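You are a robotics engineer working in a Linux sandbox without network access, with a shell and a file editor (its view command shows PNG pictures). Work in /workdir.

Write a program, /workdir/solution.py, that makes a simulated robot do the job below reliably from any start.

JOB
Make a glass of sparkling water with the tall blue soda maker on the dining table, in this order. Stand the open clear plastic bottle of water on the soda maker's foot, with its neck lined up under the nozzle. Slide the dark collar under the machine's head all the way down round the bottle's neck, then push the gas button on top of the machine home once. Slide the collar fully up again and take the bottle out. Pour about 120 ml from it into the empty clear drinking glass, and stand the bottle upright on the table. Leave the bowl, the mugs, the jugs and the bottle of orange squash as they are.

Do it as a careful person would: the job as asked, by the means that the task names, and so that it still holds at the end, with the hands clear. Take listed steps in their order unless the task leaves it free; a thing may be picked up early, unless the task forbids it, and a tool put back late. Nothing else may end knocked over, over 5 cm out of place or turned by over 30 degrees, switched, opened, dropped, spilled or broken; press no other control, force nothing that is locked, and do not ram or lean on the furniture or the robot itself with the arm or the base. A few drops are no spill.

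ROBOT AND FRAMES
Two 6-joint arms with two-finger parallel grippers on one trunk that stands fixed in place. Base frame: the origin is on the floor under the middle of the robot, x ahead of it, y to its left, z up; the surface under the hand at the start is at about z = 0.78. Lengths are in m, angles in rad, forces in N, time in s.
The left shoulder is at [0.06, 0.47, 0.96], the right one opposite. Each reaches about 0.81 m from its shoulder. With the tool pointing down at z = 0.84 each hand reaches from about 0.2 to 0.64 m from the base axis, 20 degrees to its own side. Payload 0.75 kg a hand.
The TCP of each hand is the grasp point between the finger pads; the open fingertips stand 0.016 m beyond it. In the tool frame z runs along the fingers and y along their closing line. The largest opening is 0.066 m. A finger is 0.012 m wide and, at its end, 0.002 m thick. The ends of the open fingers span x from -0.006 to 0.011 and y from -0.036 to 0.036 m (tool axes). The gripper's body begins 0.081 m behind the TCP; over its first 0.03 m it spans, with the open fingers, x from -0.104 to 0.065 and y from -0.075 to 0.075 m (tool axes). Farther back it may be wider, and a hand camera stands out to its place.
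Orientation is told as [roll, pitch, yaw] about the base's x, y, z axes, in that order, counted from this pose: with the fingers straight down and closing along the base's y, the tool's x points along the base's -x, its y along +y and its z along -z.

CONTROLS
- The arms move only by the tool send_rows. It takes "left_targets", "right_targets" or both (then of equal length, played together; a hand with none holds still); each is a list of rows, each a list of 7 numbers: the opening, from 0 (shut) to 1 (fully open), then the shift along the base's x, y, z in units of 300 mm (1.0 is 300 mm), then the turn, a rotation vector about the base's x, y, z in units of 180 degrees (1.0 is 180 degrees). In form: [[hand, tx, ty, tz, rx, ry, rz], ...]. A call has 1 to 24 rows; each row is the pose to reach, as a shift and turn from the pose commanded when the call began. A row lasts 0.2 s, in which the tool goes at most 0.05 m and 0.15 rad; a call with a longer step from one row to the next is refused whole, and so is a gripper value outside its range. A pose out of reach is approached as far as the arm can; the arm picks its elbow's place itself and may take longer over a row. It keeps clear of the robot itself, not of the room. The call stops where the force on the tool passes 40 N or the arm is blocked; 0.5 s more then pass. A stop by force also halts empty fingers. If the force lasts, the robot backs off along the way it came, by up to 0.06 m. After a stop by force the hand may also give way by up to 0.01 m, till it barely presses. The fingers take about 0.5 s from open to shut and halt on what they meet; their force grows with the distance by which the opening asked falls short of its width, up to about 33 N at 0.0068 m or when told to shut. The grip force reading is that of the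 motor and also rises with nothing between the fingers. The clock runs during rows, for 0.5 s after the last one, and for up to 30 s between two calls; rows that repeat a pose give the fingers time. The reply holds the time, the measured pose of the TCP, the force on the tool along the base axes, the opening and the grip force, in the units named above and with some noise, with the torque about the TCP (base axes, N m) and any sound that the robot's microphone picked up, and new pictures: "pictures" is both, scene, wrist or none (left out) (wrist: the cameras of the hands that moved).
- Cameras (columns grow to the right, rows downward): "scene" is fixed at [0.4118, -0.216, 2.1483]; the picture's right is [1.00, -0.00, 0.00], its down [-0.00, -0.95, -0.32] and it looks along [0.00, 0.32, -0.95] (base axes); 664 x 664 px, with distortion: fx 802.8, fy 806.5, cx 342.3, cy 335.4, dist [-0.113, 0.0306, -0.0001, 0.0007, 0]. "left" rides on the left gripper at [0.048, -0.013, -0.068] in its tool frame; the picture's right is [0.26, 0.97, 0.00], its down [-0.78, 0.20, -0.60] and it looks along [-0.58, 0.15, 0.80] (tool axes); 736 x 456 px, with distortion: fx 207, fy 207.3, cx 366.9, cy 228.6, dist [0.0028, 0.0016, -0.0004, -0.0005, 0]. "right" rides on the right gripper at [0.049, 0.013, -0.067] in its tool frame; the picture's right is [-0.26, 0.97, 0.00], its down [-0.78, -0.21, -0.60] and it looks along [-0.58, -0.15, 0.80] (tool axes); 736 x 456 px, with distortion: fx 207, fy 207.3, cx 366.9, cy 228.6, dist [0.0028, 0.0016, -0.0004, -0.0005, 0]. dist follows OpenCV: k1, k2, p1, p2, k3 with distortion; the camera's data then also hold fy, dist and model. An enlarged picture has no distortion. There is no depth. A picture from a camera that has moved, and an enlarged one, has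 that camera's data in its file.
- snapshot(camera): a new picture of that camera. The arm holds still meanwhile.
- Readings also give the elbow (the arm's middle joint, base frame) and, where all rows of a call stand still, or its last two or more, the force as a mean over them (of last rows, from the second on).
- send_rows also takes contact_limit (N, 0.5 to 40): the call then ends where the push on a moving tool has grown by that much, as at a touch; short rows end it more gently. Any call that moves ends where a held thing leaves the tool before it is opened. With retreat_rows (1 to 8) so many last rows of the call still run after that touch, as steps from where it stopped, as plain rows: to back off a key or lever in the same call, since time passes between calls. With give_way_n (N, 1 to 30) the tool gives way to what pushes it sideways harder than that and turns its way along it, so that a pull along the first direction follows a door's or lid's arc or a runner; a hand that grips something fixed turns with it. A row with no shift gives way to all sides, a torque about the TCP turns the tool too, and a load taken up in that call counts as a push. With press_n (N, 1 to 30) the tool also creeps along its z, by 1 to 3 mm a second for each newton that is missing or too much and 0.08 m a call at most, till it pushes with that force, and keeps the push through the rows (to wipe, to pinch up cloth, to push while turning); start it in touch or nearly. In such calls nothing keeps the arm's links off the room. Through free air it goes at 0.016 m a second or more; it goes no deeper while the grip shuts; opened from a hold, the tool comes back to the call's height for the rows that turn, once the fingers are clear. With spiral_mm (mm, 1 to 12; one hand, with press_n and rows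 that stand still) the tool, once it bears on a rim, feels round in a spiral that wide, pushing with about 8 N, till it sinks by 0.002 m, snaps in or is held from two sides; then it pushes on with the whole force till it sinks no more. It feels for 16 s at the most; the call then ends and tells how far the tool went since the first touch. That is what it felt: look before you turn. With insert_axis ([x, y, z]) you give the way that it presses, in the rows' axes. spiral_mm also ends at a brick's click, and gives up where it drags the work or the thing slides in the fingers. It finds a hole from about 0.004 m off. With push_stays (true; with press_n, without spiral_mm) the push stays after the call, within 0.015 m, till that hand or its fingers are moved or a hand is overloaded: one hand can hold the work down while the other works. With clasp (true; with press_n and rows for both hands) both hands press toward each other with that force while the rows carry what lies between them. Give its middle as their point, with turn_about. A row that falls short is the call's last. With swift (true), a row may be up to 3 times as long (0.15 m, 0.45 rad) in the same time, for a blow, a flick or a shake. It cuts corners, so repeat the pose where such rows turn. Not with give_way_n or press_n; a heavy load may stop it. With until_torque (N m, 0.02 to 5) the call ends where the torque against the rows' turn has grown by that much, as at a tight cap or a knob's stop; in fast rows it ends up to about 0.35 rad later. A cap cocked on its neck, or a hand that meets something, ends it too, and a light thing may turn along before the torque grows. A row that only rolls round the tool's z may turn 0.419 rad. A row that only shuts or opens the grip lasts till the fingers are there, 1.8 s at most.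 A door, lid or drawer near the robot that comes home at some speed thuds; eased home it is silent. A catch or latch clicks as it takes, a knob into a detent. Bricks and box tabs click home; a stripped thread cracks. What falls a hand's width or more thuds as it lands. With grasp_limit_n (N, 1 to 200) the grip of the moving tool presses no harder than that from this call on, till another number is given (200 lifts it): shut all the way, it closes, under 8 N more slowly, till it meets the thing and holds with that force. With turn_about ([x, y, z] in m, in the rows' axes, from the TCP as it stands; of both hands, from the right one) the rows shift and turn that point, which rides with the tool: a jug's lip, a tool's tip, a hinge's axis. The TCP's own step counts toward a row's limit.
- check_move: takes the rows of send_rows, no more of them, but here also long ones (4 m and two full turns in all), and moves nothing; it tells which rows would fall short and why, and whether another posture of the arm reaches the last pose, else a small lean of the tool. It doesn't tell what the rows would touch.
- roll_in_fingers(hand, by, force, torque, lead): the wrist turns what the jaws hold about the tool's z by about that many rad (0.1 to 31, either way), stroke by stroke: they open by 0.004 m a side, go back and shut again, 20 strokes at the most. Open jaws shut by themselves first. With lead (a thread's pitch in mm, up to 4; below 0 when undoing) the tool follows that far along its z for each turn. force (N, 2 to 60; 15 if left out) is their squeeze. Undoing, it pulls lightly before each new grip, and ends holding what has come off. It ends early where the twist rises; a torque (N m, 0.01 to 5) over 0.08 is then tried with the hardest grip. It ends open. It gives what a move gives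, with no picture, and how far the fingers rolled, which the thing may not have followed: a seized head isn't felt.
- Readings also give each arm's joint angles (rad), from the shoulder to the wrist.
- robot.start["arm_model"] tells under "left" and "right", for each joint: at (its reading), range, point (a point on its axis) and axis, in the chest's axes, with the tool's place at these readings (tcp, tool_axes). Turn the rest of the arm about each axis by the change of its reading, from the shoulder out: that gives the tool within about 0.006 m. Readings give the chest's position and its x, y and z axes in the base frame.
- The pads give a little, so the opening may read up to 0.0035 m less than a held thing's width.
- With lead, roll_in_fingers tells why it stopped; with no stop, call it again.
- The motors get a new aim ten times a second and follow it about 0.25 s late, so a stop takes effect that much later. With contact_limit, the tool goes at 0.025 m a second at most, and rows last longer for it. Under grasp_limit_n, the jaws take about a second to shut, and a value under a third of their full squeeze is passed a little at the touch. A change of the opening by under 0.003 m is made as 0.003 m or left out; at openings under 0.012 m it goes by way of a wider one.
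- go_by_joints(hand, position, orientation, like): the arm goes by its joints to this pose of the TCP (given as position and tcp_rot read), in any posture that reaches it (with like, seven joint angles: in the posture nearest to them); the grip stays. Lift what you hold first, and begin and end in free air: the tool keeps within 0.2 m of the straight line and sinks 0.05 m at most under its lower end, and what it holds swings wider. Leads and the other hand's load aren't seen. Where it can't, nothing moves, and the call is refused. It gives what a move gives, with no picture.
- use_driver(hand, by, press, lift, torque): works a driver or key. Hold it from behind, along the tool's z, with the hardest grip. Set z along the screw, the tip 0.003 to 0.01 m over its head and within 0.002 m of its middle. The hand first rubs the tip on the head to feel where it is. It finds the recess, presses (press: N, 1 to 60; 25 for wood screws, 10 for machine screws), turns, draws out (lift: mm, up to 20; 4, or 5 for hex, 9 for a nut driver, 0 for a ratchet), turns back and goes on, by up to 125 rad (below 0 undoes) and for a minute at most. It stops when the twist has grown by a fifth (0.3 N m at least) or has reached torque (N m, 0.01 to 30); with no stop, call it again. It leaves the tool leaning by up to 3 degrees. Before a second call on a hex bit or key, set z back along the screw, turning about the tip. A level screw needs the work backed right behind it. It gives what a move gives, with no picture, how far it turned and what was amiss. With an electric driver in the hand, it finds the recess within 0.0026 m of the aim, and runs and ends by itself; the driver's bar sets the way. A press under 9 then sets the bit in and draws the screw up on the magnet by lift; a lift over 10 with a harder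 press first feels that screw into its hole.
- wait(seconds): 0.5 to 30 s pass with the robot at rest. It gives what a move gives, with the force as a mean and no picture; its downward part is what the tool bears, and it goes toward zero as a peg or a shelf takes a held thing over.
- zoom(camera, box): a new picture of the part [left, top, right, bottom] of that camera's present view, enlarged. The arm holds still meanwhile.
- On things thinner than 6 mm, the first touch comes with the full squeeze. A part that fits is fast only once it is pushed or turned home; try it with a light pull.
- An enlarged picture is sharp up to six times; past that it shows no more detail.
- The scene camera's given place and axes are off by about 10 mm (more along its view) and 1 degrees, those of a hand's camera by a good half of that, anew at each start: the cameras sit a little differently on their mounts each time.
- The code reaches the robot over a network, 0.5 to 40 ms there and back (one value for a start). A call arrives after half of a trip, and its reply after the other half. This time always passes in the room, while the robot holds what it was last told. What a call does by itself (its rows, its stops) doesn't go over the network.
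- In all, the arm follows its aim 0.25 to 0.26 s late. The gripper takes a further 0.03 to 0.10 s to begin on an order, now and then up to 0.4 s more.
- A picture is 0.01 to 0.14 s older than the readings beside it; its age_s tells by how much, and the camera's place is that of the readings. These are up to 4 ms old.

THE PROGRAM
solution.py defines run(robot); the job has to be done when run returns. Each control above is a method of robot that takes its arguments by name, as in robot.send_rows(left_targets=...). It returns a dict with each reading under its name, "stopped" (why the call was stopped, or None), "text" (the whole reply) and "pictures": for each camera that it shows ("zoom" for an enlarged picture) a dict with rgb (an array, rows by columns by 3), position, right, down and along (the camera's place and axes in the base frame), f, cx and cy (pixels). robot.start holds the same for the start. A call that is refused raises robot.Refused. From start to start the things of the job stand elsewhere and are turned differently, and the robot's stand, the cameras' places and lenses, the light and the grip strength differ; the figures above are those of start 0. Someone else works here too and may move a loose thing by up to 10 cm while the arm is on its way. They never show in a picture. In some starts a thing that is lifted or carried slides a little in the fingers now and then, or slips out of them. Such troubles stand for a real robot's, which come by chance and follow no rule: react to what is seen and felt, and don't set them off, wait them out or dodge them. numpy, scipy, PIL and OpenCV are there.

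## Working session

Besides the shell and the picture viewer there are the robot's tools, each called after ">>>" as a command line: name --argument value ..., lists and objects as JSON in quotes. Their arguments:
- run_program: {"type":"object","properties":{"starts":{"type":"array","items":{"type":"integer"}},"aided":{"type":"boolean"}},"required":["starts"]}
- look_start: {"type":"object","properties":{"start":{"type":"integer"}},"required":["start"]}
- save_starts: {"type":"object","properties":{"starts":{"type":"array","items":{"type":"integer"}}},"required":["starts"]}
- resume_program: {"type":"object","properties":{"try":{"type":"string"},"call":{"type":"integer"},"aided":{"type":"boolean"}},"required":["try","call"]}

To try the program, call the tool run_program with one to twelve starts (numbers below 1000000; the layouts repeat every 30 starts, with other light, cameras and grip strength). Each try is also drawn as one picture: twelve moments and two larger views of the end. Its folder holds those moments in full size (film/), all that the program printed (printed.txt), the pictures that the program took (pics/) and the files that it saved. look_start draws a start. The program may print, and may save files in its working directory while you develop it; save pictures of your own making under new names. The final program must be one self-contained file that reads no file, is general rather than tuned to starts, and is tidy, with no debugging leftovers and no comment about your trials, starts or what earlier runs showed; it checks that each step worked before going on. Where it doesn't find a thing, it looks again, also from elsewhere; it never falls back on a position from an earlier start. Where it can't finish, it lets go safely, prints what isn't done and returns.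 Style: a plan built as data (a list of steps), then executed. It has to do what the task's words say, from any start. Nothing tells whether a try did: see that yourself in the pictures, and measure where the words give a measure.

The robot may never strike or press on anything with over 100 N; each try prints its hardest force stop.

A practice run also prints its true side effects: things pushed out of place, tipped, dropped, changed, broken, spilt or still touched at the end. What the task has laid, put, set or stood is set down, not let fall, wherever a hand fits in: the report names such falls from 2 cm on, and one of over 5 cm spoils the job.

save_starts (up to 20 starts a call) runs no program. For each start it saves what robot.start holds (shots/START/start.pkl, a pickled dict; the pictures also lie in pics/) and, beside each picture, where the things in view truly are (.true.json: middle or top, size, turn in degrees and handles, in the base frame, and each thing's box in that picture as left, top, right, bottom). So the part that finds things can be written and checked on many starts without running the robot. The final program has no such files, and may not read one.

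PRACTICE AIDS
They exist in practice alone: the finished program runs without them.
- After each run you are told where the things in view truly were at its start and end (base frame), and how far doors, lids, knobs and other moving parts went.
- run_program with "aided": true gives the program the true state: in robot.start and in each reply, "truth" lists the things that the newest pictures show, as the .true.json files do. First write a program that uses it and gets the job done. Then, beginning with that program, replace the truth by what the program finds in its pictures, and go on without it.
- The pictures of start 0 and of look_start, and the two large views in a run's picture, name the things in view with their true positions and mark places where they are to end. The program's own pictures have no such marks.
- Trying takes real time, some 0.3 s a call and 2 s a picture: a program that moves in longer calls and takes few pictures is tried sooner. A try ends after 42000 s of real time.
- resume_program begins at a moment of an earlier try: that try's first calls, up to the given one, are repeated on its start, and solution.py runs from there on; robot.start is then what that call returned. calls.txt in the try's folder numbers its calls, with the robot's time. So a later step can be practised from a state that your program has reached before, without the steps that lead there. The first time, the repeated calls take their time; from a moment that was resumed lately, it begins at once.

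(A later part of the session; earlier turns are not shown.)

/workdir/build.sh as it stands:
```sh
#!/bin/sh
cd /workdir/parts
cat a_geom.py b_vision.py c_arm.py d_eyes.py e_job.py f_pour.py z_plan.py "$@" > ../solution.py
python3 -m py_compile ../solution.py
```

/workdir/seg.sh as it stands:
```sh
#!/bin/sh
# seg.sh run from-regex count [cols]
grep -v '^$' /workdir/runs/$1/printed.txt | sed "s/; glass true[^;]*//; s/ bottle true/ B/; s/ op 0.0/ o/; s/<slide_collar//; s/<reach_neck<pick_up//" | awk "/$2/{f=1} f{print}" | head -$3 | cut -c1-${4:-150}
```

```bash
cd /workdir; cat parts/e_job.py
```

```text
# ---------------------------------------------------------------- the job

class Job:
    """The steps. Each checks its result, and can be begun again after recover()."""

    CARRY = 0.025         # the bottle's base over the table: just clear of the foot
    SEATED = 0.0045       # the most by which the neck may be off the nozzle
    AJAR = 0.55           # the fingers' opening for the collar's tab
    SHOULDER_LAG = 0.052  # beyond this lag the shoulder's motor is near its limit
    LIFTING_REACH = 0.65  # farther out, the shoulder may be too weak to lift the bottle

    def __init__(self, robot, side, helper=None):
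        self.helper = helper
        self.links = Linkage(robot.start, side)
        self.belief = Belief(self.links)
        self.arm = Arm(robot, self.links, self.belief)
        self.eyes = Eyes(robot, self.arm, self.belief)
        self.pouring = helper and Pouring(self)
        self.gassed = False

    # ---- places

    @property
    def machine(self):
        return self.belief.pose("machine")

    @property
    def seat(self):
        return self.machine.place(FOOT.high[2] * UP)

    @property
    def base(self):
        """The middle of the bottle's base."""
        return self.belief.pose("bottle", self.arm.reading).place(-NECK * UP)

    @property
    def dropped(self):
        """How far the collar is below its top."""
        return np.clip(-self.belief.local("collar").p[2], 0, COLLAR_TRAVEL)

    def room(self, points):
        """The gap between a bottle at these points and the glass or the soda maker's foot."""
        to_glass = flat(points - self.belief.pose("glass").p) - GLASS[-1][0]
        return np.minimum(to_glass, gap_to(FOOT, self.machine.inverse().place(points))) - BOTTLE[0][0]

    def strip(self):
        """Points all over the strip of table in front of the soda maker."""
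        grid = np.meshgrid(np.arange(-0.24, -0.05, 0.01), np.arange(-0.4, 0.3, 0.01), [0.0])
        points = self.machine.place(np.stack(grid, -1).reshape(-1, 3))
        return points[self.links.reach_to(points) > 0.31]

    def free_spot(self, near, gap):
        spots = self.strip()
        cramped = np.maximum(0.4 - self.links.reach_to(spots), 0)
        return spots[(flat(spots - near) + 2 * cramped + 10 * np.maximum(gap - self.room(spots), 0)).argmin()]

    def gate(self):
        """The point beside the foot from which the bottle goes in under the nozzle."""
        angles = deg(np.arange(-30, 61, 5))
        ways = np.array([np.linspace(self.seat, self.machine.place(-0.16 * direction(a)), 12) for a in angles])
        to_glass = flat(ways - self.belief.pose("glass").p).min(1)
        return ways[(np.minimum(to_glass, 0.11) - 0.01 * np.abs(angles - deg(30))).argmax(), -1]

    def get_bearings(self, other=None):
        """Finds the soda maker; the places of the bottle and the glass may come from the other arm."""
        self.belief.observe(self.eyes.latest[self.arm.side], "fingers", 0.5)
        self.eyes.find_machine()
        for name in ("bottle", "glass") if other else ():
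            placed = other.machine.inverse() @ other.belief.pose(name, other.arm.reading)
            self.belief.put(name, placed, [0.003, 0.003, 3e-4, 1e-3, 1e-3, 1e-3], "machine")

    # ---- handling the bottle

    def upright_at(self, base):
        """The hand's pose that has the held bottle upright, with its base at a point."""
        held, neck = self.belief.local("bottle"), base + NECK * UP
        axes = self.arm.level(neck).R
        axes = turn(np.cross(axes @ held.R[:, 2], UP)) @ axes
        return Pose(neck - axes @ held.p, axes)

    def hovering_at(self, point):
        """The same, with the base clear of the foot and the mouth clear of the nozzle."""
        height = np.interp(flat(point - self.seat), (0.03, 0.08), (FOOT.high[2] + 0.0065, self.CARRY))
        return self.upright_at(np.r_[point[:2], TABLE + height])

    def see_hold(self):
        """Sees how the bottle hangs in the fingers."""
        self.belief.loosen("bottle", [0.006, 0.0003, 0.002, 0, 0.015, 0.015])
        return self.eyes.look("bottle")

    def check_hold(self, lowest=0.009):
        if self.arm.reading.opening < 0.028:
            raise Failed("the bottle has slipped out")
        seen, (down, _, out) = self.see_hold(), self.belief.local("bottle").p
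        if not (seen and -0.006 < down < lowest and -0.012 < out < 0.007):
            raise Failed("the bottle has slid in the fingers")

    def reach_neck(self):
        """Brings the open fingers round the bottle's neck, looking on the way whether it is still there."""
        arm, eyes = self.arm, self.eyes
        on_table = self.base[2] < TABLE + FOOT.high[2] / 2

        def neck(distance):
            return arm.short_of(arm.level(self.base + NECK * UP), distance)

        def halt(distance):
            arm.settle(neck(distance), distance / 50)
            before = self.base
            if on_table and eyes.locate("bottle") and flat(self.base - before) > 0.03:
                raise Failed("the bottle has been moved")

        def confirm(doubt):
            self.belief.loosen("bottle", [doubt, doubt, doubt / 3, 0, 0, 0])
            eyes.confirm("bottle", 0.45)

        if on_table:
            eyes.find("bottle")
            self.fetch()
        arm.go(neck(0.16))
        arm.set_grip(1)
        halt(0.16)
        eyes.look("bottle", 0.6)
        halt(0.07)
        confirm(0.008)
        arm.glide(neck(0.035))
        confirm(0.005)
        arm.glide(neck(0))
        confirm(0.003)
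        arm.settle(neck(0), 0.0015)

    def pick_up(self):
        arm, belief = self.arm, self.belief
        if arm.holding:
            return
        self.reach_neck()
        arm.set_grip(0)
        if not 0.031 < arm.reading.opening < 0.041:
            raise Failed("the fingers missed the bottle's neck")
        held = arm.pose.inverse() @ belief.pose("bottle")
        belief.put("bottle", Pose(held.p * (1, 0, 1), held.R), [0.002, 0.001, 0.002, 1e-3, 0.02, 0.02], "hand")
        belief.loosen("joints", 0.01)
        arm.move(self.hovering_at(self.base), 0.008, free=False)
        self.check_hold()

    def fetch(self):
        """Has the other arm bring the bottle nearer, if it stands too far out and nearer to that arm."""
        helper = self.helper
        if not helper or self.links.reach_to(self.base) < max(self.LIFTING_REACH, helper.links.reach_to(self.base)):
            return
        self.arm.park()
        try:
            helper.get_bearings(self)
            helper.arm.rise(helper.links.heading_to(helper.seat))
            helper.eyes.confirm("machine")
            helper.pick_up()
            spot = helper.free_spot(np.array([self.seat[0] - 0.2, 0, TABLE]), 0.05)
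            helper.carry(spot)
            helper.set_down(spot, 0.008)
        except Failed:
            helper.recover()
            raise
        finally:
            helper.arm.park()
        self.eyes.find("bottle")

    def carry(self, goal):
        """Carries the bottle low over the table, round the glass and the foot."""
        if flat(self.base - self.seat) < 0.06:
            self.shift(self.gate())
        self.arm.settle(self.hovering_at(self.base), 0.003, tries=2)
        start, turns = self.base, np.vstack([self.strip(), (self.base + goal) / 2])
        legs = np.concatenate([np.linspace(start, turns, 20), np.linspace(turns, goal, 20)])
        crowding = np.maximum(0.035 - self.room(legs), 0)
        via = turns[(flat(turns - start) + flat(goal - turns) + 10 * (crowding.max(0) + crowding.mean(0))).argmin()]
        straight = flat(via - start) + flat(goal - via) < flat(goal - start) + 0.002
        for point in (goal,) if straight else (via, goal):
            for stop in np.linspace(self.base, point, 2 + int(flat(point - self.base) / 0.12))[1:]:
                self.arm.move(self.hovering_at(stop), 0.015)
                self.check_hold()

    def shift(self, goal):
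        """Moves the bottle between the foot and the nozzle, which leave it little play."""
        self.arm.settle(self.hovering_at(self.base), 0.002, tries=3)
        self.check_hold()
        for stop in np.linspace(self.base, goal, 2 + int(flat(goal - self.base) / 0.025))[1:]:
            self.arm.move(self.hovering_at(stop), 0.015)
            self.check_hold()
            self.arm.settle(self.hovering_at(stop), 0.003, tries=1)

    def set_down(self, spot, within):
        """Lowers the bottle till the hand sinks no more, lets go and backs off."""
        arm = self.arm
        for _ in range(4):
            miss = spot + 0.006 * UP - self.base
            if flat(miss) < within and abs(miss[2]) < 0.003:
                break
            arm.settle(arm.pose.shifted(miss), within, tries=2)
            self.see_hold()
        arm.move(arm.pose.shifted((spot + 0.002 * UP - self.base)[2] * UP), 0.005, free=False)
        base, stalls = self.base, 0
        for _ in range(16):
            base, stalls = (self.base, 0) if arm.push(-0.004 * UP) else (base, stalls + 1)
            if stalls >= (2 if (base - spot)[2] < 0.005 else 4):
                break
        self.let_go(base, 0.004)

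    def let_go(self, base, doubt):
        arm = self.arm
        self.belief.stand("bottle", self.eyes.resting("bottle", base), doubt)
        self.belief.loosen("joints", 0.01)
        arm.set_grip(1)
        arm.glide(arm.short_of(arm.pose, 0.06), 0.03)
        self.eyes.look("bottle")
        arm.move(arm.short_of(arm.pose, 0.1))

    # ---- handling the collar

    def tab(self, pitch=0.0):
        """The hand's pose with one finger over the collar's tab and one under it."""
        return self.arm.level(self.machine.place(TAB_GRIP - self.dropped * UP), pitch, deg(90))

    def reach_tab(self, pitch):
        arm, eyes = self.arm, self.eyes
        arm.go(arm.short_of(self.tab(pitch), 0.1))
        arm.set_grip(self.AJAR)
        eyes.confirm("collar")
        arm.settle(arm.short_of(self.tab(pitch), 0.04), 0.0015)
        eyes.confirm("collar")
        arm.glide(self.tab(pitch), 0.015)
        arm.settle(self.tab(pitch), 0.0015)

    def drive_tab(self, drop):
        """Presses the gripped tab straight up or down till it stays put at the end of its travel.

        A lift beyond the stop would tip the soda maker, so the way up ends sooner.
        """
        arm, gripped, stalls = self.arm, self.arm.pose.p, 0
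        way, patience, overrun = (-1, 2, 0.012) if drop else (1, 1, 0.002)
        for _ in range(45):
            went = way * (arm.pose.p - gripped)[2]
            left = way * (TABLE + TAB_GRIP[2] - drop - arm.pose.p[2])
            if (stalls >= patience and left < 0.008 and went > 0.0025) or left < -overrun or arm.force > 35:
                break
            shift = way * (0.01 if left > 0.02 else 0.005) * UP + 0.3 * (gripped - arm.pose.p) * (1, 1, 0)
            loaded = (arm.reading.joints - arm.aim)[1] > self.SHOULDER_LAG
            stalls = 0 if arm.push(shift, BY_FOREARM if loaded else IN_PLANE) else stalls + 1

    # ---- steps

    def survey(self):
        self.get_bearings()
        self.arm.rise(self.links.outwards * deg(30))
        self.eyes.find("bottle")
        self.eyes.find("glass")
        self.arm.rise(self.links.heading_to(self.seat))
        self.eyes.confirm("machine")

    def seat_bottle(self):
        self.pick_up()
        if flat(self.base - self.seat) > 0.08:
            self.eyes.locate("glass")
            self.carry(self.gate())
            self.eyes.confirm("machine")
        self.shift(self.seat)
        self.set_down(self.seat, 0.001)
        if flat(self.base - self.seat) > self.SEATED:
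            raise Failed("the bottle's neck is not under the nozzle")

    def slide_collar(self, drop):
        """Slides the collar till it is that far below its top."""
        arm, belief = self.arm, self.belief
        if drop and self.dropped < 0.005:
            arm.go(arm.short_of(self.tab(), 0.1))
            if not self.eyes.look("bottle") or flat(self.base - self.seat) > 2 * self.SEATED:
                self.seat_bottle()
        # Lifting by the forearm pitches the hand up, so it begins pitched down.
        self.reach_tab(0.0 if drop else deg(12) * self.dropped / COLLAR_TRAVEL)
        arm.set_grip(0)
        if not 0.003 < arm.reading.opening < 0.014:
            raise Failed("the fingers missed the collar's tab")
        try:
            self.drive_tab(drop)
        finally:
            depth = np.clip(TABLE + TAB_GRIP[2] - arm.pose.p[2], 0, COLLAR_TRAVEL)
            belief.put("collar", Pose(-depth * UP, np.eye(3)), [1e-4, 1e-4, 0.005, 1e-4, 1e-4, 1e-4], "machine")
            belief.loosen("machine", [0.004, 0.004, 0, 0, 0, 0.03])
            belief.loosen("joints", 0.01)
        arm.set_grip(self.AJAR)
        arm.move(arm.short_of(self.tab(), 0.06), 0.015)
        self.eyes.recheck_machine()
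        self.eyes.confirm("collar")
        if abs(self.dropped - drop) > 0.004:
            raise Failed("the collar is not at its stop")
        arm.move(arm.short_of(self.tab(), 0.11))

    def push_button(self):
        """Pushes with the shut fingertips till the button clicks, and home from there."""
        if self.gassed:
            return
        arm = self.arm

        def over(height):
            pitch = np.interp(height, (0.022, 0.045), deg([27, 20]))  # flatter, the hand reaches higher
            hand = arm.level(self.machine.place(BUTTON + height * UP), pitch)
            return hand.shifted(-hand.R @ FINGERTIP)

        arm.go(arm.short_of(arm.level(self.seat + 0.385 * UP), 0.19))
        arm.set_grip(0)
        arm.swing(arm.solve(arm.short_of(over(0.045), 0.14), arm.joints))
        self.eyes.confirm("machine")
        clicks = arm.clicks
        try:
            arm.move(over(0.035))
            self.eyes.look()
            arm.settle(over(0.022), 0.003)
            for _ in range(25):
                if arm.clicks > clicks or arm.force > 35 or arm.pose.p[2] < over(-0.014).p[2]:
                    break
                arm.push(-0.004 * UP)
            if arm.clicks == clicks:
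                raise Failed("the gas button did not click")
            arm.push(-0.009 * UP)
            arm.wait(1.5)
        finally:
            self.gassed = arm.clicks > clicks
            arm.move(over(0.045))
            arm.move(arm.short_of(over(0.045), 0.14))
            arm.rise()

    def watch_glass(self):
        self.pouring.prepare()

    def take_out(self):
        self.pick_up()
        if self.room(self.base) < 0:
            self.shift(self.gate())

    def pour(self, volume):
        self.pouring.run(volume)

    def stand_bottle(self):
        if self.arm.holding or self.room(self.base) < 0 or not self.eyes.locate("bottle"):
            self.pick_up()
            spot = self.free_spot(self.base, 0.05)
            self.carry(spot)
            self.set_down(spot, 0.005)
        self.arm.park()
        self.eyes.find("bottle")

    def recover(self):
        """Puts down what is held, draws the hand back and looks whether the soda maker is still there."""
        arm = self.arm
        if "glass" not in self.belief.home:
            return
        if arm.holding and arm.reading.opening < 0.028:
            self.let_go(self.base, 0.01)
        elif arm.holding:
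            front = self.machine.place(np.linspace((0, 0, FOOT.high[2]), (-0.045, 0, FOOT.high[2]), 10))
            spots = np.vstack([front, self.free_spot(self.base, 0.015)])
            spot = spots[flat(spots - self.base).argmin()]
            if flat(spot - self.base) > 0.008:
                arm.glide(self.hovering_at(self.base))
                arm.glide(self.hovering_at(spot))
            self.set_down(spot, 0.01)
        else:
            arm.set_grip(1)
            arm.move(arm.short_of(arm.pose, 0.16))
        arm.park()
        self.belief.loosen("machine", [0.008, 0.008, 0, 0, 0, 0.04])
        self.eyes.recheck_machine()
        self.eyes.locate("bottle")
        arm.rise(self.links.heading_to(self.seat))
        self.eyes.look()
```

```bash
cd /workdir; cat parts/f_pour.py parts/z_plan.py
```

```text
# ---------------------------------------------------------------- pouring

def volume_at(level):
    (r0, z0), (r1, z1) = GLASS_INSIDE
    radius = np.interp(level, (z0, z1), (r0, r1))
    return 1e6 * np.pi / 3 * (level - z0) * (r0 ** 2 + r0 * radius + radius ** 2)


class Gauge:
    """Reads the level in the glass from the side, with the camera of a hand that holds still.

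    The level is the height on the far wall up to which the picture differs from
    one that was taken before the water ran.
    """

    STAND = np.array([-0.33, -0.45, 0.21])  # ahead of the nozzle, left of the glass, over the table
    HEIGHTS = np.arange(-0.01, 0.09, 0.0005)
    MENISCUS = 0.001

    def __init__(self, job):
        self.job, self.arm, self.eyes, self.belief = job, job.arm, job.eyes, job.belief
        self.before, self.level = None, GLASS_INSIDE[0][1]

    def set_up(self):
        """Takes up its stand, and tells the heading from there to the glass."""
        glass = self.belief.pose("glass").p
        stand = self.STAND + (self.job.seat[0], glass[1], TABLE)
        self.arm.go(self.arm.level(stand, deg(26)))
        self.eyes.confirm("machine")
        return heading_of(glass - stand)

    def picture(self):
        return self.eyes.close_up(self.arm.side, self.belief.pose("glass").place(0.05 * UP), 0.2)

    def far_wall(self, view):
        """The logarithm of the colours on the far wall, by height and angle."""
        relative = self.belief.relative(view, "glass")
        angles = heading_of(relative.inverse().p) + deg(np.arange(140, 221, 2))
        radii = np.interp(self.HEIGHTS, *np.transpose(GLASS_INSIDE)[::-1])
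        points = radii[:, None, None] * [direction(a) for a in angles] + self.HEIGHTS[:, None, None] * UP
        return np.log(view.colours(view.project(relative.place(points)), 1.0) + 20)

    def zero(self):
        """Makes sure of the glass, and takes the picture to compare with."""
        self.arm.wait(0.5)
        self.belief.loosen("joints", 0.01)
        self.eyes.confirm("machine")
        view = self.picture()
        if self.belief.observe(view, "glass", 0.5) < 0.5:
            raise Failed("the glass is not where it was seen")
        self.before = self.far_wall(view)

    def read(self):
        """The volume in the glass."""
        wall, kernel = self.far_wall(self.picture()), np.ones((5, 3), np.uint8)
        wall -= np.median((wall - self.before)[self.HEIGHTS > self.level], axis=0)
        beyond = wall - np.clip(wall, cv2.erode(self.before, kernel), cv2.dilate(self.before, kernel))
        changed = np.median(np.minimum(np.linalg.norm(beyond, axis=-1), 0.15), axis=1)
        steps = np.convolve(changed, np.repeat((-0.1, 0.1), 10), "same")
        steps *= (self.HEIGHTS > self.level - 0.004) & (self.HEIGHTS < self.level + 0.02)
        if steps.max() > 0.015:
            self.level = max(self.HEIGHTS[steps.argmax()] - self.MENISCUS, GLASS_INSIDE[0][1] + 0.001)
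        return volume_at(self.level)


class Pouring:
    """Rolls the bottle about the fingers, with its mouth to the left, till the gauge reads the volume."""

    ASKEW = deg(64)  # between the fingers and the gauge's line of sight, which passes beside the bottle
    SHORT = 10       # the most by which the volume may fall short

    def __init__(self, job):
        self.job, self.arm, self.eyes, self.belief = job, job.arm, job.eyes, job.belief
        self.gauge = Gauge(job.helper)
        self.heading = self.poured = 0.0

    @property
    def bottle(self):
        return self.belief.pose("bottle", self.arm.reading)

    @property
    def tilt(self):
        return np.arctan2(self.bottle.R[:, 2] @ direction(self.heading + np.pi / 2), self.bottle.R[2, 2])

    def pose(self, tilt):
        """The hand's pose for a tilt: the neck nears the glass as the bottle's body rises."""
        held, axes = self.belief.local("bottle"), attitude(self.heading)
        axes = turn(-tilt * direction(self.heading)) @ turn(np.cross(axes @ held.R[:, 2], UP)) @ axes
        aside = 0.022 + 0.115 * max(0, 1 - tilt / deg(65))
        height = max(0.159, NECK * np.cos(tilt) + 0.055 * np.sin(tilt) + Job.CARRY)
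        neck = self.belief.pose("glass").p + aside * direction(self.heading - np.pi / 2) + height * UP
        return Pose(neck - axes @ held.p, axes)

    def prepare(self):
        self.arm.park()
        self.eyes.find("glass")
        self.job.helper.get_bearings(self.job)
        self.heading = self.gauge.set_up() - self.ASKEW

    def tip_to(self, tilt, pace=0.015):
        path = [self.arm.joints]
        for part in np.linspace(self.tilt, tilt, 2 + int(abs(tilt - self.tilt) / 0.08))[1:]:
            path.append(self.arm.solve(self.pose(part), path[-1], FREELY))
        self.arm.travel(path, pace)

    def aim(self, tilt):
        """Tips the bottle, and sees from the hand and from above where its mouth has got to."""
        self.tip_to(tilt)
        self.job.check_hold(0.005)
        self.belief.loosen("joints", 0.01)
        self.belief.observe(self.eyes.close_up("scene", self.bottle.place(-0.08 * UP)), "bottle", 0.45)

    def roll(self, angle):
        """Tips the bottle on by the wrist alone."""
        self.arm.nudge(np.r_[0, 0, 0, -angle * self.arm.reading.tool.R[:, 2]], 0.02, FREELY)

    def trickle(self, volume):
        """Tips on in small steps till the water runs, and keeps it running gently till there is enough."""
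        readings = [self.poured] * 2
        while len(readings) < 80 and self.tilt < deg(95):
            missing, gain = volume - self.poured, self.poured - readings[-2]
            if missing < 0.3 * gain + 2:
                return
            running = self.poured > readings[0] + 2
            self.roll(deg(0.5) * (gain < min(24, missing / 2)) if running else deg(1.2))
            readings.append(self.poured)
            self.poured = self.gauge.read()
        raise Failed("too little water has run")

    def run(self, volume):
        job, arm = self.job, self.arm
        if self.poured >= volume - self.SHORT:
            return
        if not arm.holding:
            self.prepare()
            job.take_out()
        job.carry((self.pose(0) @ self.belief.local("bottle")).p)
        job.check_hold(0.005)
        try:
            arm.move(self.pose(0), 0.015, FREELY)
            for tilt in deg([35, 55, 68]):
                self.aim(tilt)
            arm.move(self.pose(deg(70)), 0.01, FREELY)
            self.gauge.zero()
            while self.poured < volume - self.SHORT:
                self.trickle(volume)
                self.roll(deg(-10))
                arm.wait(1.5)
                self.poured = self.gauge.read()
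        finally:
            self.tip_to(0.0, 0.02)
            arm.move(job.hovering_at(job.base), 0.015, FREELY)


Step = namedtuple("Step", "what action arguments")

PLAN = [
    Step("find the soda maker, the bottle and the glass", Job.survey, ()),
    Step("stand the bottle under the nozzle", Job.seat_bottle, ()),
    Step("slide the collar down", Job.slide_collar, (COLLAR_TRAVEL,)),
    Step("push the gas button", Job.push_button, ()),
    Step("slide the collar up", Job.slide_collar, (0.0,)),
    Step("point the right hand's camera at the glass", Job.watch_glass, ()),
    Step("take the bottle out", Job.take_out, ()),
    Step("pour 120 ml into the glass", Job.pour, (120,)),
    Step("stand the bottle on the table", Job.stand_bottle, ()),
]
TRIES = 8


def attempt(robot, action, *arguments):
    """Runs an action; returns what went wrong, or None."""
    try:
        action(*arguments)
    except (Failed, robot.Refused) as trouble:
        return str(trouble)
    return None


def run(robot):
    job = Job(robot, "left", helper=Job(robot, "right"))
    for index, step in enumerate(PLAN):
        for _ in range(TRIES):
            trouble = attempt(robot, step.action, job, *step.arguments)
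            if trouble is None:
                print(f"Done: {step.what}.")
                break
            print(f"Trying to {step.what}: {trouble}.")
            attempt(robot, job.recover)
        else:
            print("Not done: " + "; ".join(rest.what for rest in PLAN[index:]) + ".")
            return
```

```bash
cd /workdir; cp -r parts parts_028; ./build.sh; python3 tools/mock.py 0 | grep "Try\|==\|Err\|File\|Not" | head; cat parts/dev_log.py; ls runs | tail -15
```

```text
== start 0 t 327 calls 341 limit margin 0.14


# ---- DEV
import pickle, copy, time, traceback, sys
LOG = []
TRUTH = {}
JOB = []
STD = ('left_', 'right_', 'chest', 'clock', 'left joints', 'right joints')
def mm(v): return np.round(np.asarray(v) * 1000, 1).tolist()
def dg(v): return np.round(np.degrees(v), 1).tolist()
def callers(): return '<'.join(f.name for f in traceback.extract_stack()[::-1] if f.name not in ('g', 'callers', 'play', 'send', 'nudge', '_logged_view', 'travel', 'attempt', 'run', 'wrapped', '<module>', '<listcomp>', '<genexpr>', '__init__', 'view') and 'solution' in f.filename)
def state(b): return dict(x=b.x.copy(), P=b.P.copy(), home={k: tuple(v) for k, v in b.home.items()}, parent=dict(b.parent))
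def armstate(a): return dict(aim=a.aim.copy(), trim=a.trim.copy(), grip=a.grip, strained=a.strained)
class Spy:
    def __init__(s, robot):
        s._r = robot; s.start = robot.start; s.Refused = robot.Refused; s.n = 0; s.t = 0; s._truth(robot.start)
    def _truth(s, r):
        for t in r.get('truth', []) or []: TRUTH[t['name']] = dict(t, n=s.n)
    def __getattr__(s, k):
        f = getattr(s._r, k)
        def g(**kw):
            r = f(**kw); s.n += 1; s._truth(r); s.t = r.get('clock', s.t)
            if k in ('send_rows', 'wait', 'go_by_joints'):
                extra = [l for l in r['text'].split('\n') if l.strip() and not l.startswith(STD + ('stops so far',))]
                LOG.append(dict(k=k, n=s.n, kw=kw, r={a: b for a, b in r.items() if a not in ('pictures', 'text')}, by=callers(), side=JOB[0].arm.side))
                j = JOB[0]; a = j.arm
                if 'machine' in j.belief.home:
                    q = j.links.joints(r); tool = tool_reading(r, a.side); rd = Reading(tool, q, j.links.forward(q)[0].inverse() @ tool, 0); p = j.belief.pose('hand', rd)
                    print(f"{s.n} t{s.t:.0f} {callers()[:60]} {mm(j.machine.inverse().place(p.p))} F{np.round(r[a.side + '_ft_force']).astype(int).tolist()} pitch {dg(np.arcsin(-p.R[2,2]))} roll {dg(np.arccos(-tool.R[2,0]))} op {r[a.side + '_opening']}", *(['!!', r['stopped'], extra] if extra or r['stopped'] else []))
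            return r
        return g
def versus(job):
    b = job.belief; m = b.pose('machine'); o = ''
    seat = TRUTH.get("soda maker's seat")
    if seat:
        org = np.array(seat['top']) - [0, 0, .015]
        for n, tn, off in (('bottle', 'soda bottle', .114 - NECK), ('glass', 'juice glass', .0475)):
            if n in b.home and tn in TRUTH and TRUTH[tn]['n'] == job.arm.robot.n:
                p = m.inverse() @ b.pose(n, job.arm.reading); t = TRUTH[tn]
                o += f" {n} true {mm(t['centre'] - org)} tilt {t['tilt']} err {mm(p.place([0, 0, off]) - (t['centre'] - org))};"
        c = TRUTH.get('soda maker collar'); o += f" collar {c and c['now']}/{-b.local('collar').p[2]:.4f}"
    return o
_view_init = View.__init__
def _logged_view(self, picture, reading, on_hand):
    _view_init(self, picture, reading, on_hand)
    p = dict(picture); p['rgb'] = cv2.imencode('.png', np.ascontiguousarray(p['rgb']))[1]
    j = JOB[0]
    LOG.append(dict(k='view', n=j.arm.robot.n, tag=[], by=callers(), on_hand=on_hand, side=j.links.side, view=(p, (tuple(reading.tool), reading.joints, tuple(reading.rest), reading.opening)),
                    state=state(j.belief), arm=armstate(j.arm), truth=copy.deepcopy(TRUTH)))
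    self.entry = LOG[-1]; self.shares = []
View.__init__ = _logged_view
_observe = Belief.observe
def _logged_observe(self, view, name, needed, **k):
    share = _observe(self, view, name, needed, **k); view.shares.append((name, round(float(share), 2)))
    if name not in view.entry['tag']: view.entry['tag'].append(name)
    view.entry['after'] = state(self)
    return share
Belief.observe = _logged_observe
def _after(cls, name):
    f = getattr(cls, name)
    def wrapped(self, *a, **k):
        r = f(self, *a, **k); j = JOB[0]; e = [l for l in LOG if l['k'] == 'view'][-1]; e['after'] = state(j.belief)
        held = f" held {mm(j.belief.local('bottle').p)} {dg(j.belief.local('bottle').R[1:, 2])} lean {dg(j.belief.pose('bottle', j.arm.reading).R[:2, 2])}" if j.arm.holding else ''
        base = f" base {mm(j.machine.inverse().place(j.base))}" if 'bottle' in j.belief.home and a[:1] == ('bottle',) else ''
        print(f"   {e['n']} {name} {a[:1]} -> {round(float(r), 2)} {SHARES}{base}{held}{versus(j)}"); SHARES.clear()
        return r
    setattr(cls, name, wrapped)
SHARES = []
def _sharing(self, view, name, needed, **k):
    s = _logged_observe(self, view, name, needed, **k); SHARES.append(round(float(s), 2)); return s
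Belief.observe = _sharing
_after(Eyes, 'look'); _after(Eyes, 'locate')
_read = Gauge.read
def _logged_read(self):
    v = _read(self); p = MAIN[0].pouring; b = p.bottle
    print(f"   gauge {v:.0f} ml tilt {dg(p.tilt)} lip {mm(turn(-p.heading * UP) @ (b.place((0.228 - NECK) * UP) - p.belief.pose('glass').p))}"); return v
Gauge.read = _logged_read
_job_init = Job.__init__
class Own:
    def __init__(s, robot, job): s._r = robot; s._j = job
    def __getattr__(s, k): JOB[:] = [s._j]; return getattr(s._r, k)
MAIN = []
def _job(self, robot, *a, **k): JOB[:] = MAIN[:] = [self]; _job_init(self, Own(robot, self), *a, **k)
Job.__init__ = _job
_run = run
def run(robot):
    robot = Spy(robot)
    try:
        _run(robot)
        if 'AFTER' in globals(): AFTER(MAIN[0])
    except Exception: print(traceback.format_exc())
    pickle.dump(dict(log=LOG, start={k: v for k, v in robot.start.items() if k != 'pictures'}), open('log.pkl', 'wb'))
    print('\n' * 1500)
027_start2
027_start6
027_start7
028_start10
028_start31
028_start33
028_start34
028_start35
028_start38
028_start41
028_start42
028_start43
028_start44
028_start45
028_start9
```

```bash
cd /workdir; ./seg.sh 028_start9 "Done: push the gas" 50 190
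```

```text
Done: push the gas button.
176 t198 move<go<reach_tab [-150.9, 52.7, 247.7] F[-10, 8, 1] pitch 11.9 roll 88.0 o
177 t199 move<go<reach_tab [-149.0, 50.3, 246.3] F[-10, 8, 0] pitch 12.0 roll 90.3 o
178 t201 set_grip<reach_tab [-149.1, 50.2, 245.6] F[0, 1, -4] pitch 12.2 roll 90.4 o361
   179 look ('collar',) -> 1.0 [0.75, 0.69] B [3.0, 4.0, 130.0] tilt 0 err [-1.0, 0.6, -0.7]; collar 0.095/0.0942
180 t204 move<settle<reach_tab [-95.7, 20.4, 247.1] F[-11, 7, -1] pitch 12.0 roll 90.7 o361
   181 look ('collar',) -> 1.0 [0.63, 0.77] B [3.0, 4.0, 130.0] tilt 0 err [-0.9, 0.5, -0.7]; collar 0.095/0.0944
182 t205 move<glide<reach_tab [-85.3, 14.0, 246.1] F[-11, 7, 0] pitch 12.0 roll 90.8 o361
183 t206 move<glide<reach_tab [-73.5, 6.9, 246.9] F[-12, 7, -1] pitch 12.0 roll 90.8 o361
184 t207 move<glide<reach_tab [-61.7, -0.1, 246.9] F[-12, 8, -1] pitch 11.4 roll 90.8 o361
185 t208 set_grip [-60.5, -1.1, 249.4] F[-10, 6, 2] pitch 11.1 roll 90.5 o09
186 t210 move<push<drive_tab [-60.3, -1.8, 249.7] F[-5, 1, -11] pitch 11.4 roll 89.5 o09
187 t211 push<drive_tab [-59.6, -1.9, 250.6] F[-1, 2, -18] pitch 12.4 roll 89.4 o095
188 t212 push<drive_tab [-60.2, -1.7, 250.3] F[2, 0, -23] pitch 13.5 roll 89.6 o101
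189 t214 push<drive_tab [-56.6, 1.2, 259.9] F[15, -8, -14] pitch 10.7 roll 89.9 o078
190 t215 push<drive_tab [-56.6, 1.7, 268.3] F[14, -5, -13] pitch 7.3 roll 89.6 o067
191 t217 push<drive_tab [-57.4, 1.6, 275.1] F[11, 0, -13] pitch 4.8 roll 89.2 o067
192 t218 push<drive_tab [-58.4, 0.3, 283.7] F[14, -3, -13] pitch 2.2 roll 89.1 o078
193 t219 push<drive_tab [-58.4, 0.1, 293.0] F[4, 2, -13] pitch -0.6 roll 89.1 o095
194 t221 push<drive_tab [-58.9, -0.8, 297.7] F[-1, 4, -17] pitch -2.1 roll 89.1 o104
195 t222 push<drive_tab [-60.0, -2.6, 305.5] F[-2, 8, -19] pitch -4.2 roll 89.6 o126
196 t223 push<drive_tab [-60.6, -3.2, 312.7] F[-7, 9, -20] pitch -6.2 roll 89.8 o146
197 t225 push<drive_tab [-64.6, -6.3, 359.4] F[-2, 0, 0] pitch -13.8 roll 90.6 o !! stopped in row 3 (left hand): the held thing left the tool; the commanded pose is now the measured one ['s
Trying to slide the collar up: stopped in row 3 (left hand): the held thing left the tool; the commanded pose is now the measured one.
198 t226 set_grip<recover [-64.7, -6.5, 359.5] F[0, 1, 1] pitch -13.8 roll 90.6 o
199 t228 set_grip<recover [-65.1, -7.0, 360.0] F[-1, -1, 0] pitch -13.9 roll 90.6 o655
200 t230 move<recover [-201.1, 79.1, 368.4] F[14, -4, -3] pitch -15.2 roll 90.5 o655
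201 t232 swing<rise<park<recover [-235.8, 99.0, 341.1] F[11, -8, 0] pitch 4.4 roll 5.6 o655
202 t234 swing<rise<park<recover [-227.8, 438.7, 340.7] F[10, 5, 1] pitch 4.4 roll 5.6 o655
205 t236 swing<rise<views<find_machine<recheck_machine<recover [-228.7, 439.5, 340.5] F[9, 6, -1] pitch 4.4 roll 5.6 o655
206 t239 swing<rise<views<find_machine<recheck_machine<recover [-340.9, -7.1, 397.1] F[-6, 9, -12] pitch 70.4 roll 71.3 o655
209 t244 swing<rise<views<find_machine<recheck_machine<recover [-339.8, -10.2, 340.2] F[6, -10, 4] pitch 4.8 roll 6.0 o655
210 t246 swing<rise<views<find_machine<recheck_machine<recover [-204.1, 179.0, 396.9] F[-11, 1, -12] pitch 70.5 roll 71.5 o655
213 t251 swing<rise<views<find_machine<recheck_machine<recover [-200.9, 177.4, 340.3] F[11, -2, 4] pitch 4.9 roll 6.1 o655
214 t254 swing<rise<views<find_machine<recheck_machine<recover [-231.6, 438.4, 397.2] F[-10, -7, -14] pitch 70.5 roll 71.4 o655
217 t259 swing<rise<go<reach_tab [-228.2, 439.3, 339.6] F[10, 5, 5] pitch 4.8 roll 6.0 o655
218 t261 swing<rise<go<reach_tab [-237.1, 104.7, 342.9] F[-3, 3, 4] pitch 4.1 roll 5.3 o655
219 t265 move<go<reach_tab [-151.4, 50.7, 339.3] F[-10, 6, -2] pitch 0.5 roll 88.4 o655
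220 t266 move<go<reach_tab [-148.9, 49.2, 338.6] F[-12, 4, 0] pitch 0.4 roll 90.3 o655
221 t268 set_grip<reach_tab [-147.8, 50.0, 339.1] F[-7, 6, -4] pitch 0.3 roll 90.9 o367
   222 look ('collar',) -> 1.0 [0.09, 0.34, 0.2, 0.33, 0.21, 0.43, 0.41, 0.33, 0.21, 0.44, 0.41, 0.33, 0.21, 0.37, 0.41, 0.17, 0.63] B [133.0, -23.0, 2.0] tilt 84 err [-125.7, 26.7, 127.3]; 
223 t270 move<settle<reach_tab [-96.8, 23.5, 339.7] F[-11, 6, 0] pitch 0.2 roll 88.5 o367
224 t271 move<settle<reach_tab [-96.2, 19.6, 342.2] F[-11, 5, 2] pitch -0.2 roll 87.5 o367
225 t272 move<settle<reach_tab [-94.8, 21.9, 341.7] F[12, -8, -3] pitch -0.1 roll 88.2 o367
226 t273 move<settle<reach_tab [-96.1, 21.8, 339.8] F[14, -5, -2] pitch 0.2 roll 87.5 o367
   227 look ('collar',) -> 1.0 [0.13, 0.48] B [133.0, -23.0, 2.0] tilt 84 err [-125.4, 27.0, 127.3]; collar 0.0789/0.0004
228 t275 move<glide<reach_tab [-85.4, 14.3, 339.5] F[-10, 8, -3] pitch 0.2 roll 87.9 o367
229 t276 move<glide<reach_tab [-72.5, 9.0, 341.9] F[-12, 5, -3] pitch -0.1 roll 87.6 o367
230 t277 move<glide<reach_tab [-61.7, 1.1, 341.3] F[-12, 7, -3] pitch -0.1 roll 87.7 o367
231 t278 set_grip [-61.1, 0.4, 341.4] F[-11, 6, -3] pitch -0.1 roll 87.8 o
```

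>>> run_program --starts '[16]'

```text
start 16: the program ran to its end; ended at 705 s after 889 calls; force stops 0; side effects: none; picture: runs/029_start16/film.png
truly, at the start (base frame, m): soda bottle middle [0.434, -0.045, 0.894], turned -58.0 degrees; soda maker's seat top [0.59, 0.3, 0.795], turned -90.0 degrees; soda maker collar middle [0.585, 0.3, 1.15], slid to 0.0006 (shut 0.0, open 0.095); soda maker gas button middle [0.61, 0.3, 1.236], slid to -0.0 (shut 0.0, open 0.004); juice glass middle [0.407, 0.322, 0.828], turned -86.0 degrees; dining table top [0.44, 0.02, 0.78], turned 90.0 degrees; soda maker middle [0.625, 0.3, 1.006], turned -90.0 degrees
truly, at the end (base frame, m): soda bottle middle [0.54, 0.292, 0.91], turned -23.0 degrees; soda maker's seat top [0.542, 0.3, 0.795], turned -90.0 degrees; soda maker collar middle [0.537, 0.3, 1.151], slid to 0.0001 (shut 0.0, open 0.095); soda maker gas button middle [0.562, 0.3, 1.236], slid to -0.0 (shut 0.0, open 0.004); juice glass middle [0.407, 0.322, 0.828], turned -86.0 degrees; dining table top [0.44, 0.02, 0.78], turned 90.0 degrees; soda maker middle [0.577, 0.3, 1.006], turned -90.0 degrees
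truly, parts that move: soda maker collar slides from 0 (shut) to 95 (open) mm: 0.6 at the start, 0 to 95 on the way, 0.1 at the end; soda maker gas button slides from 0 (shut) to 4 (open) mm: -0 at the start, -0 to 4 on the way, -0 at the end; salad spinner lid turns from 0 (shut) to 105 (open) degrees: -0 at the start, -0 to -0 on the way, -0 at the end; salad spinner basket turns from 0 (shut) to 360 (open) degrees: -0 at the start, -0 to -0 on the way, -0 at the end; salad spinner crank turns from 0 (shut) to 360 (open) degrees: -0 at the start, -0 to -0 on the way, -0 at the end
Done: find the soda maker, the bottle and the glass.
Trying to stand the bottle under the nozzle: the bottle's neck is not under the nozzle.
Trying to stand the bottle under the nozzle: the bottle's neck is not under the nozzle.
Done: stand the bottle under the nozzle.
Done: slide the collar down.
Done: push the gas button.
Trying to slide the collar up: the collar is not at its stop.
Done: slide the collar up.
Done: point the right hand's camera at the glass.
Trying to take the bottle out: the bottle is not where it was seen.
Trying to take the bottle out: the bottle is not where it was seen.
Trying to take the bottle out: the bottle is not to be seen.
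Trying to take the bottle out: the bottle is not to be seen.
Trying to take the bottle out: the bottle is not to be seen.
Trying to take the bottle out: the bottle is not to be seen.
Trying to take the bottle out: the bottle is not to be seen.
Trying to take the bottle out: the bottle is not to be seen.
Not done: take the bottle out; pour 120 ml into the glass; stand the bottle on the table.
```

View /workdir/runs/029_start16/film.png

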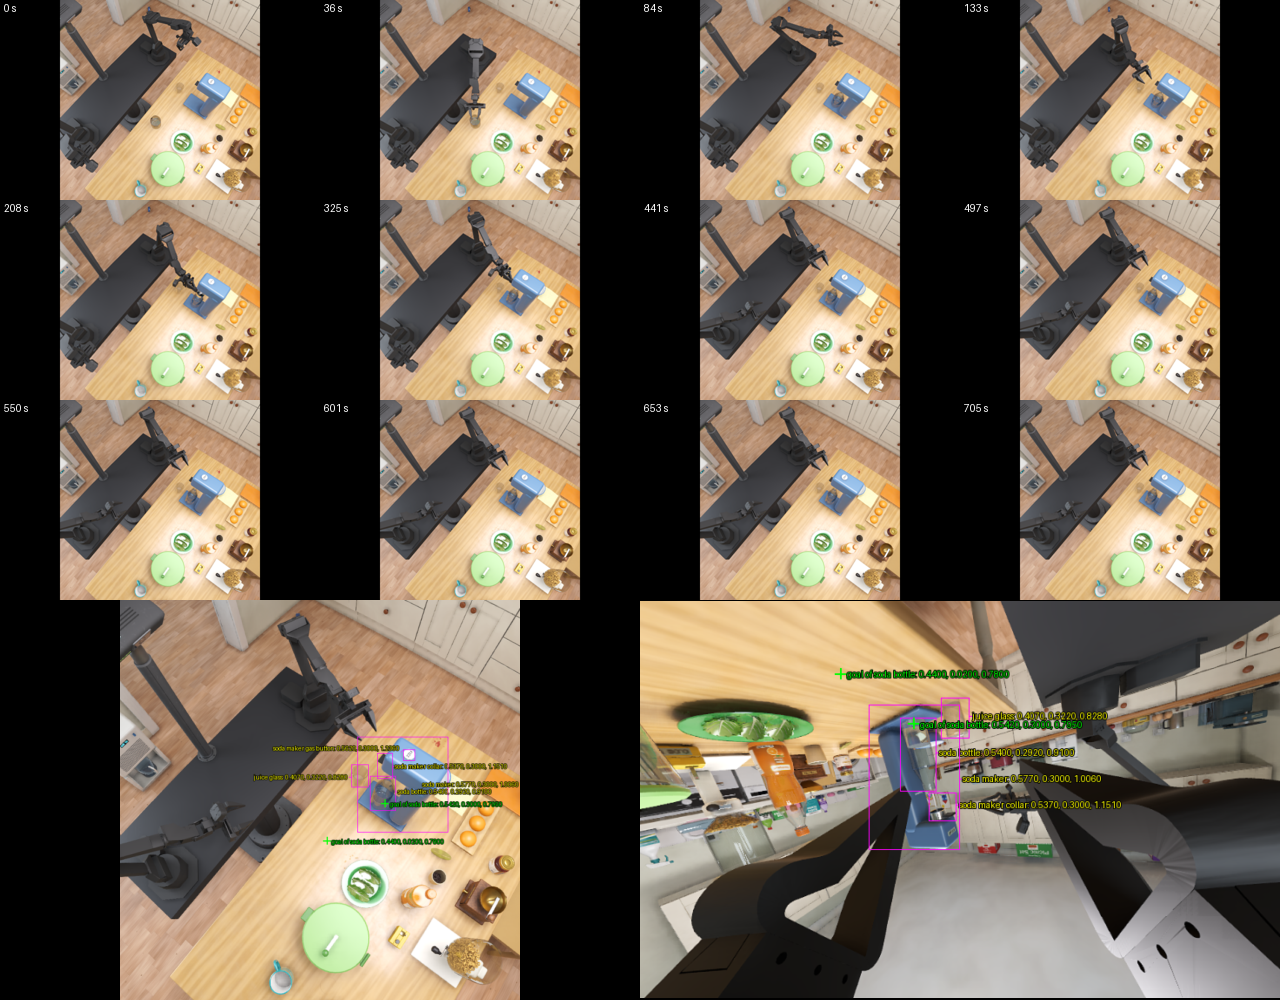

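```bash
cd /workdir; sed -n 150,260p runs/029_start16/calls.txt | cut -c1-170; ls runs/029_start16
```

```text
150 153.1 s send_rows
151 153.1 s snapshot
152 154.7 s send_rows
153 155.6 s send_rows
154 155.6 s snapshot
155 157.0 s send_rows
156 157.9 s send_rows
157 157.9 s snapshot
158 159.6 s send_rows
159 160.5 s send_rows
160 161.4 s send_rows
161 162.3 s send_rows
162 163.2 s send_rows
163 164.4 s send_rows
164 166.7 s send_rows
165 168.0 s send_rows
166 169.2 s send_rows
167 170.3 s send_rows
168 170.3 s snapshot
169 172.4 s send_rows
170 176.9 s send_rows
171 177.6 s send_rows
172 177.6 s snapshot
173 179.2 s send_rows
174 180.7 s send_rows
175 180.7 s snapshot
176 182.6 s send_rows
177 183.6 s send_rows
178 184.5 s send_rows
179 185.4 s send_rows
180 186.3 s send_rows
181 186.3 s snapshot
182 187.8 s send_rows
183 188.9 s send_rows
184 190.1 s send_rows
185 191.6 s send_rows
186 192.5 s send_rows
187 193.6 s send_rows
188 194.7 s send_rows
189 195.8 s send_rows
190 196.9 s send_rows
191 198.1 s send_rows
192 199.2 s send_rows
193 200.3 s send_rows
194 201.4 s send_rows
195 202.5 s send_rows
196 203.6 s send_rows
197 204.8 s send_rows
198 205.9 s send_rows
199 206.8 s send_rows
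200 207.7 s send_rows
201 208.6 s send_rows
202 209.5 s send_rows
203 210.4 s send_rows
204 212.0 s send_rows
205 213.5 s send_rows
206 215.2 s send_rows
207 215.2 s zoom
208 215.4 s snapshot
209 217.4 s send_rows
210 222.2 s send_rows
211 222.9 s send_rows
212 224.4 s send_rows
213 226.1 s go_by_joints
214 226.1 s snapshot
215 228.5 s send_rows
216 228.5 s snapshot
217 229.9 s send_rows
218 231.0 s send_rows
219 231.9 s send_rows
220 232.8 s send_rows
221 233.8 s send_rows
222 234.7 s send_rows
223 235.6 s send_rows
224 236.5 s send_rows
225 237.4 s send_rows
226 238.3 s send_rows
227 239.5 s send_rows
228 241.5 s wait
229 242.8 s send_rows
230 244.9 s send_rows
231 246.7 s go_by_joints
232 251.2 s send_rows
233 252.2 s send_rows
234 255.0 s send_rows
235 255.0 s snapshot
236 257.4 s send_rows
237 258.3 s send_rows
238 259.2 s send_rows
239 260.3 s send_rows
240 261.2 s send_rows
241 261.2 s snapshot
242 262.9 s send_rows
243 263.8 s send_rows
244 264.7 s send_rows
245 266.2 s send_rows
246 267.6 s send_rows
247 268.7 s send_rows
248 270.2 s send_rows
249 271.7 s send_rows
250 273.0 s send_rows
251 274.3 s send_rows
252 275.6 s send_rows
253 277.0 s send_rows
254 278.3 s send_rows
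255 279.6 s send_rows
256 280.7 s send_rows
257 281.8 s send_rows
258 282.9 s send_rows
259 284.1 s send_rows
260 285.2 s send_rows
calls.txt
film
film.png
pics
printed.txt
solution.py
```

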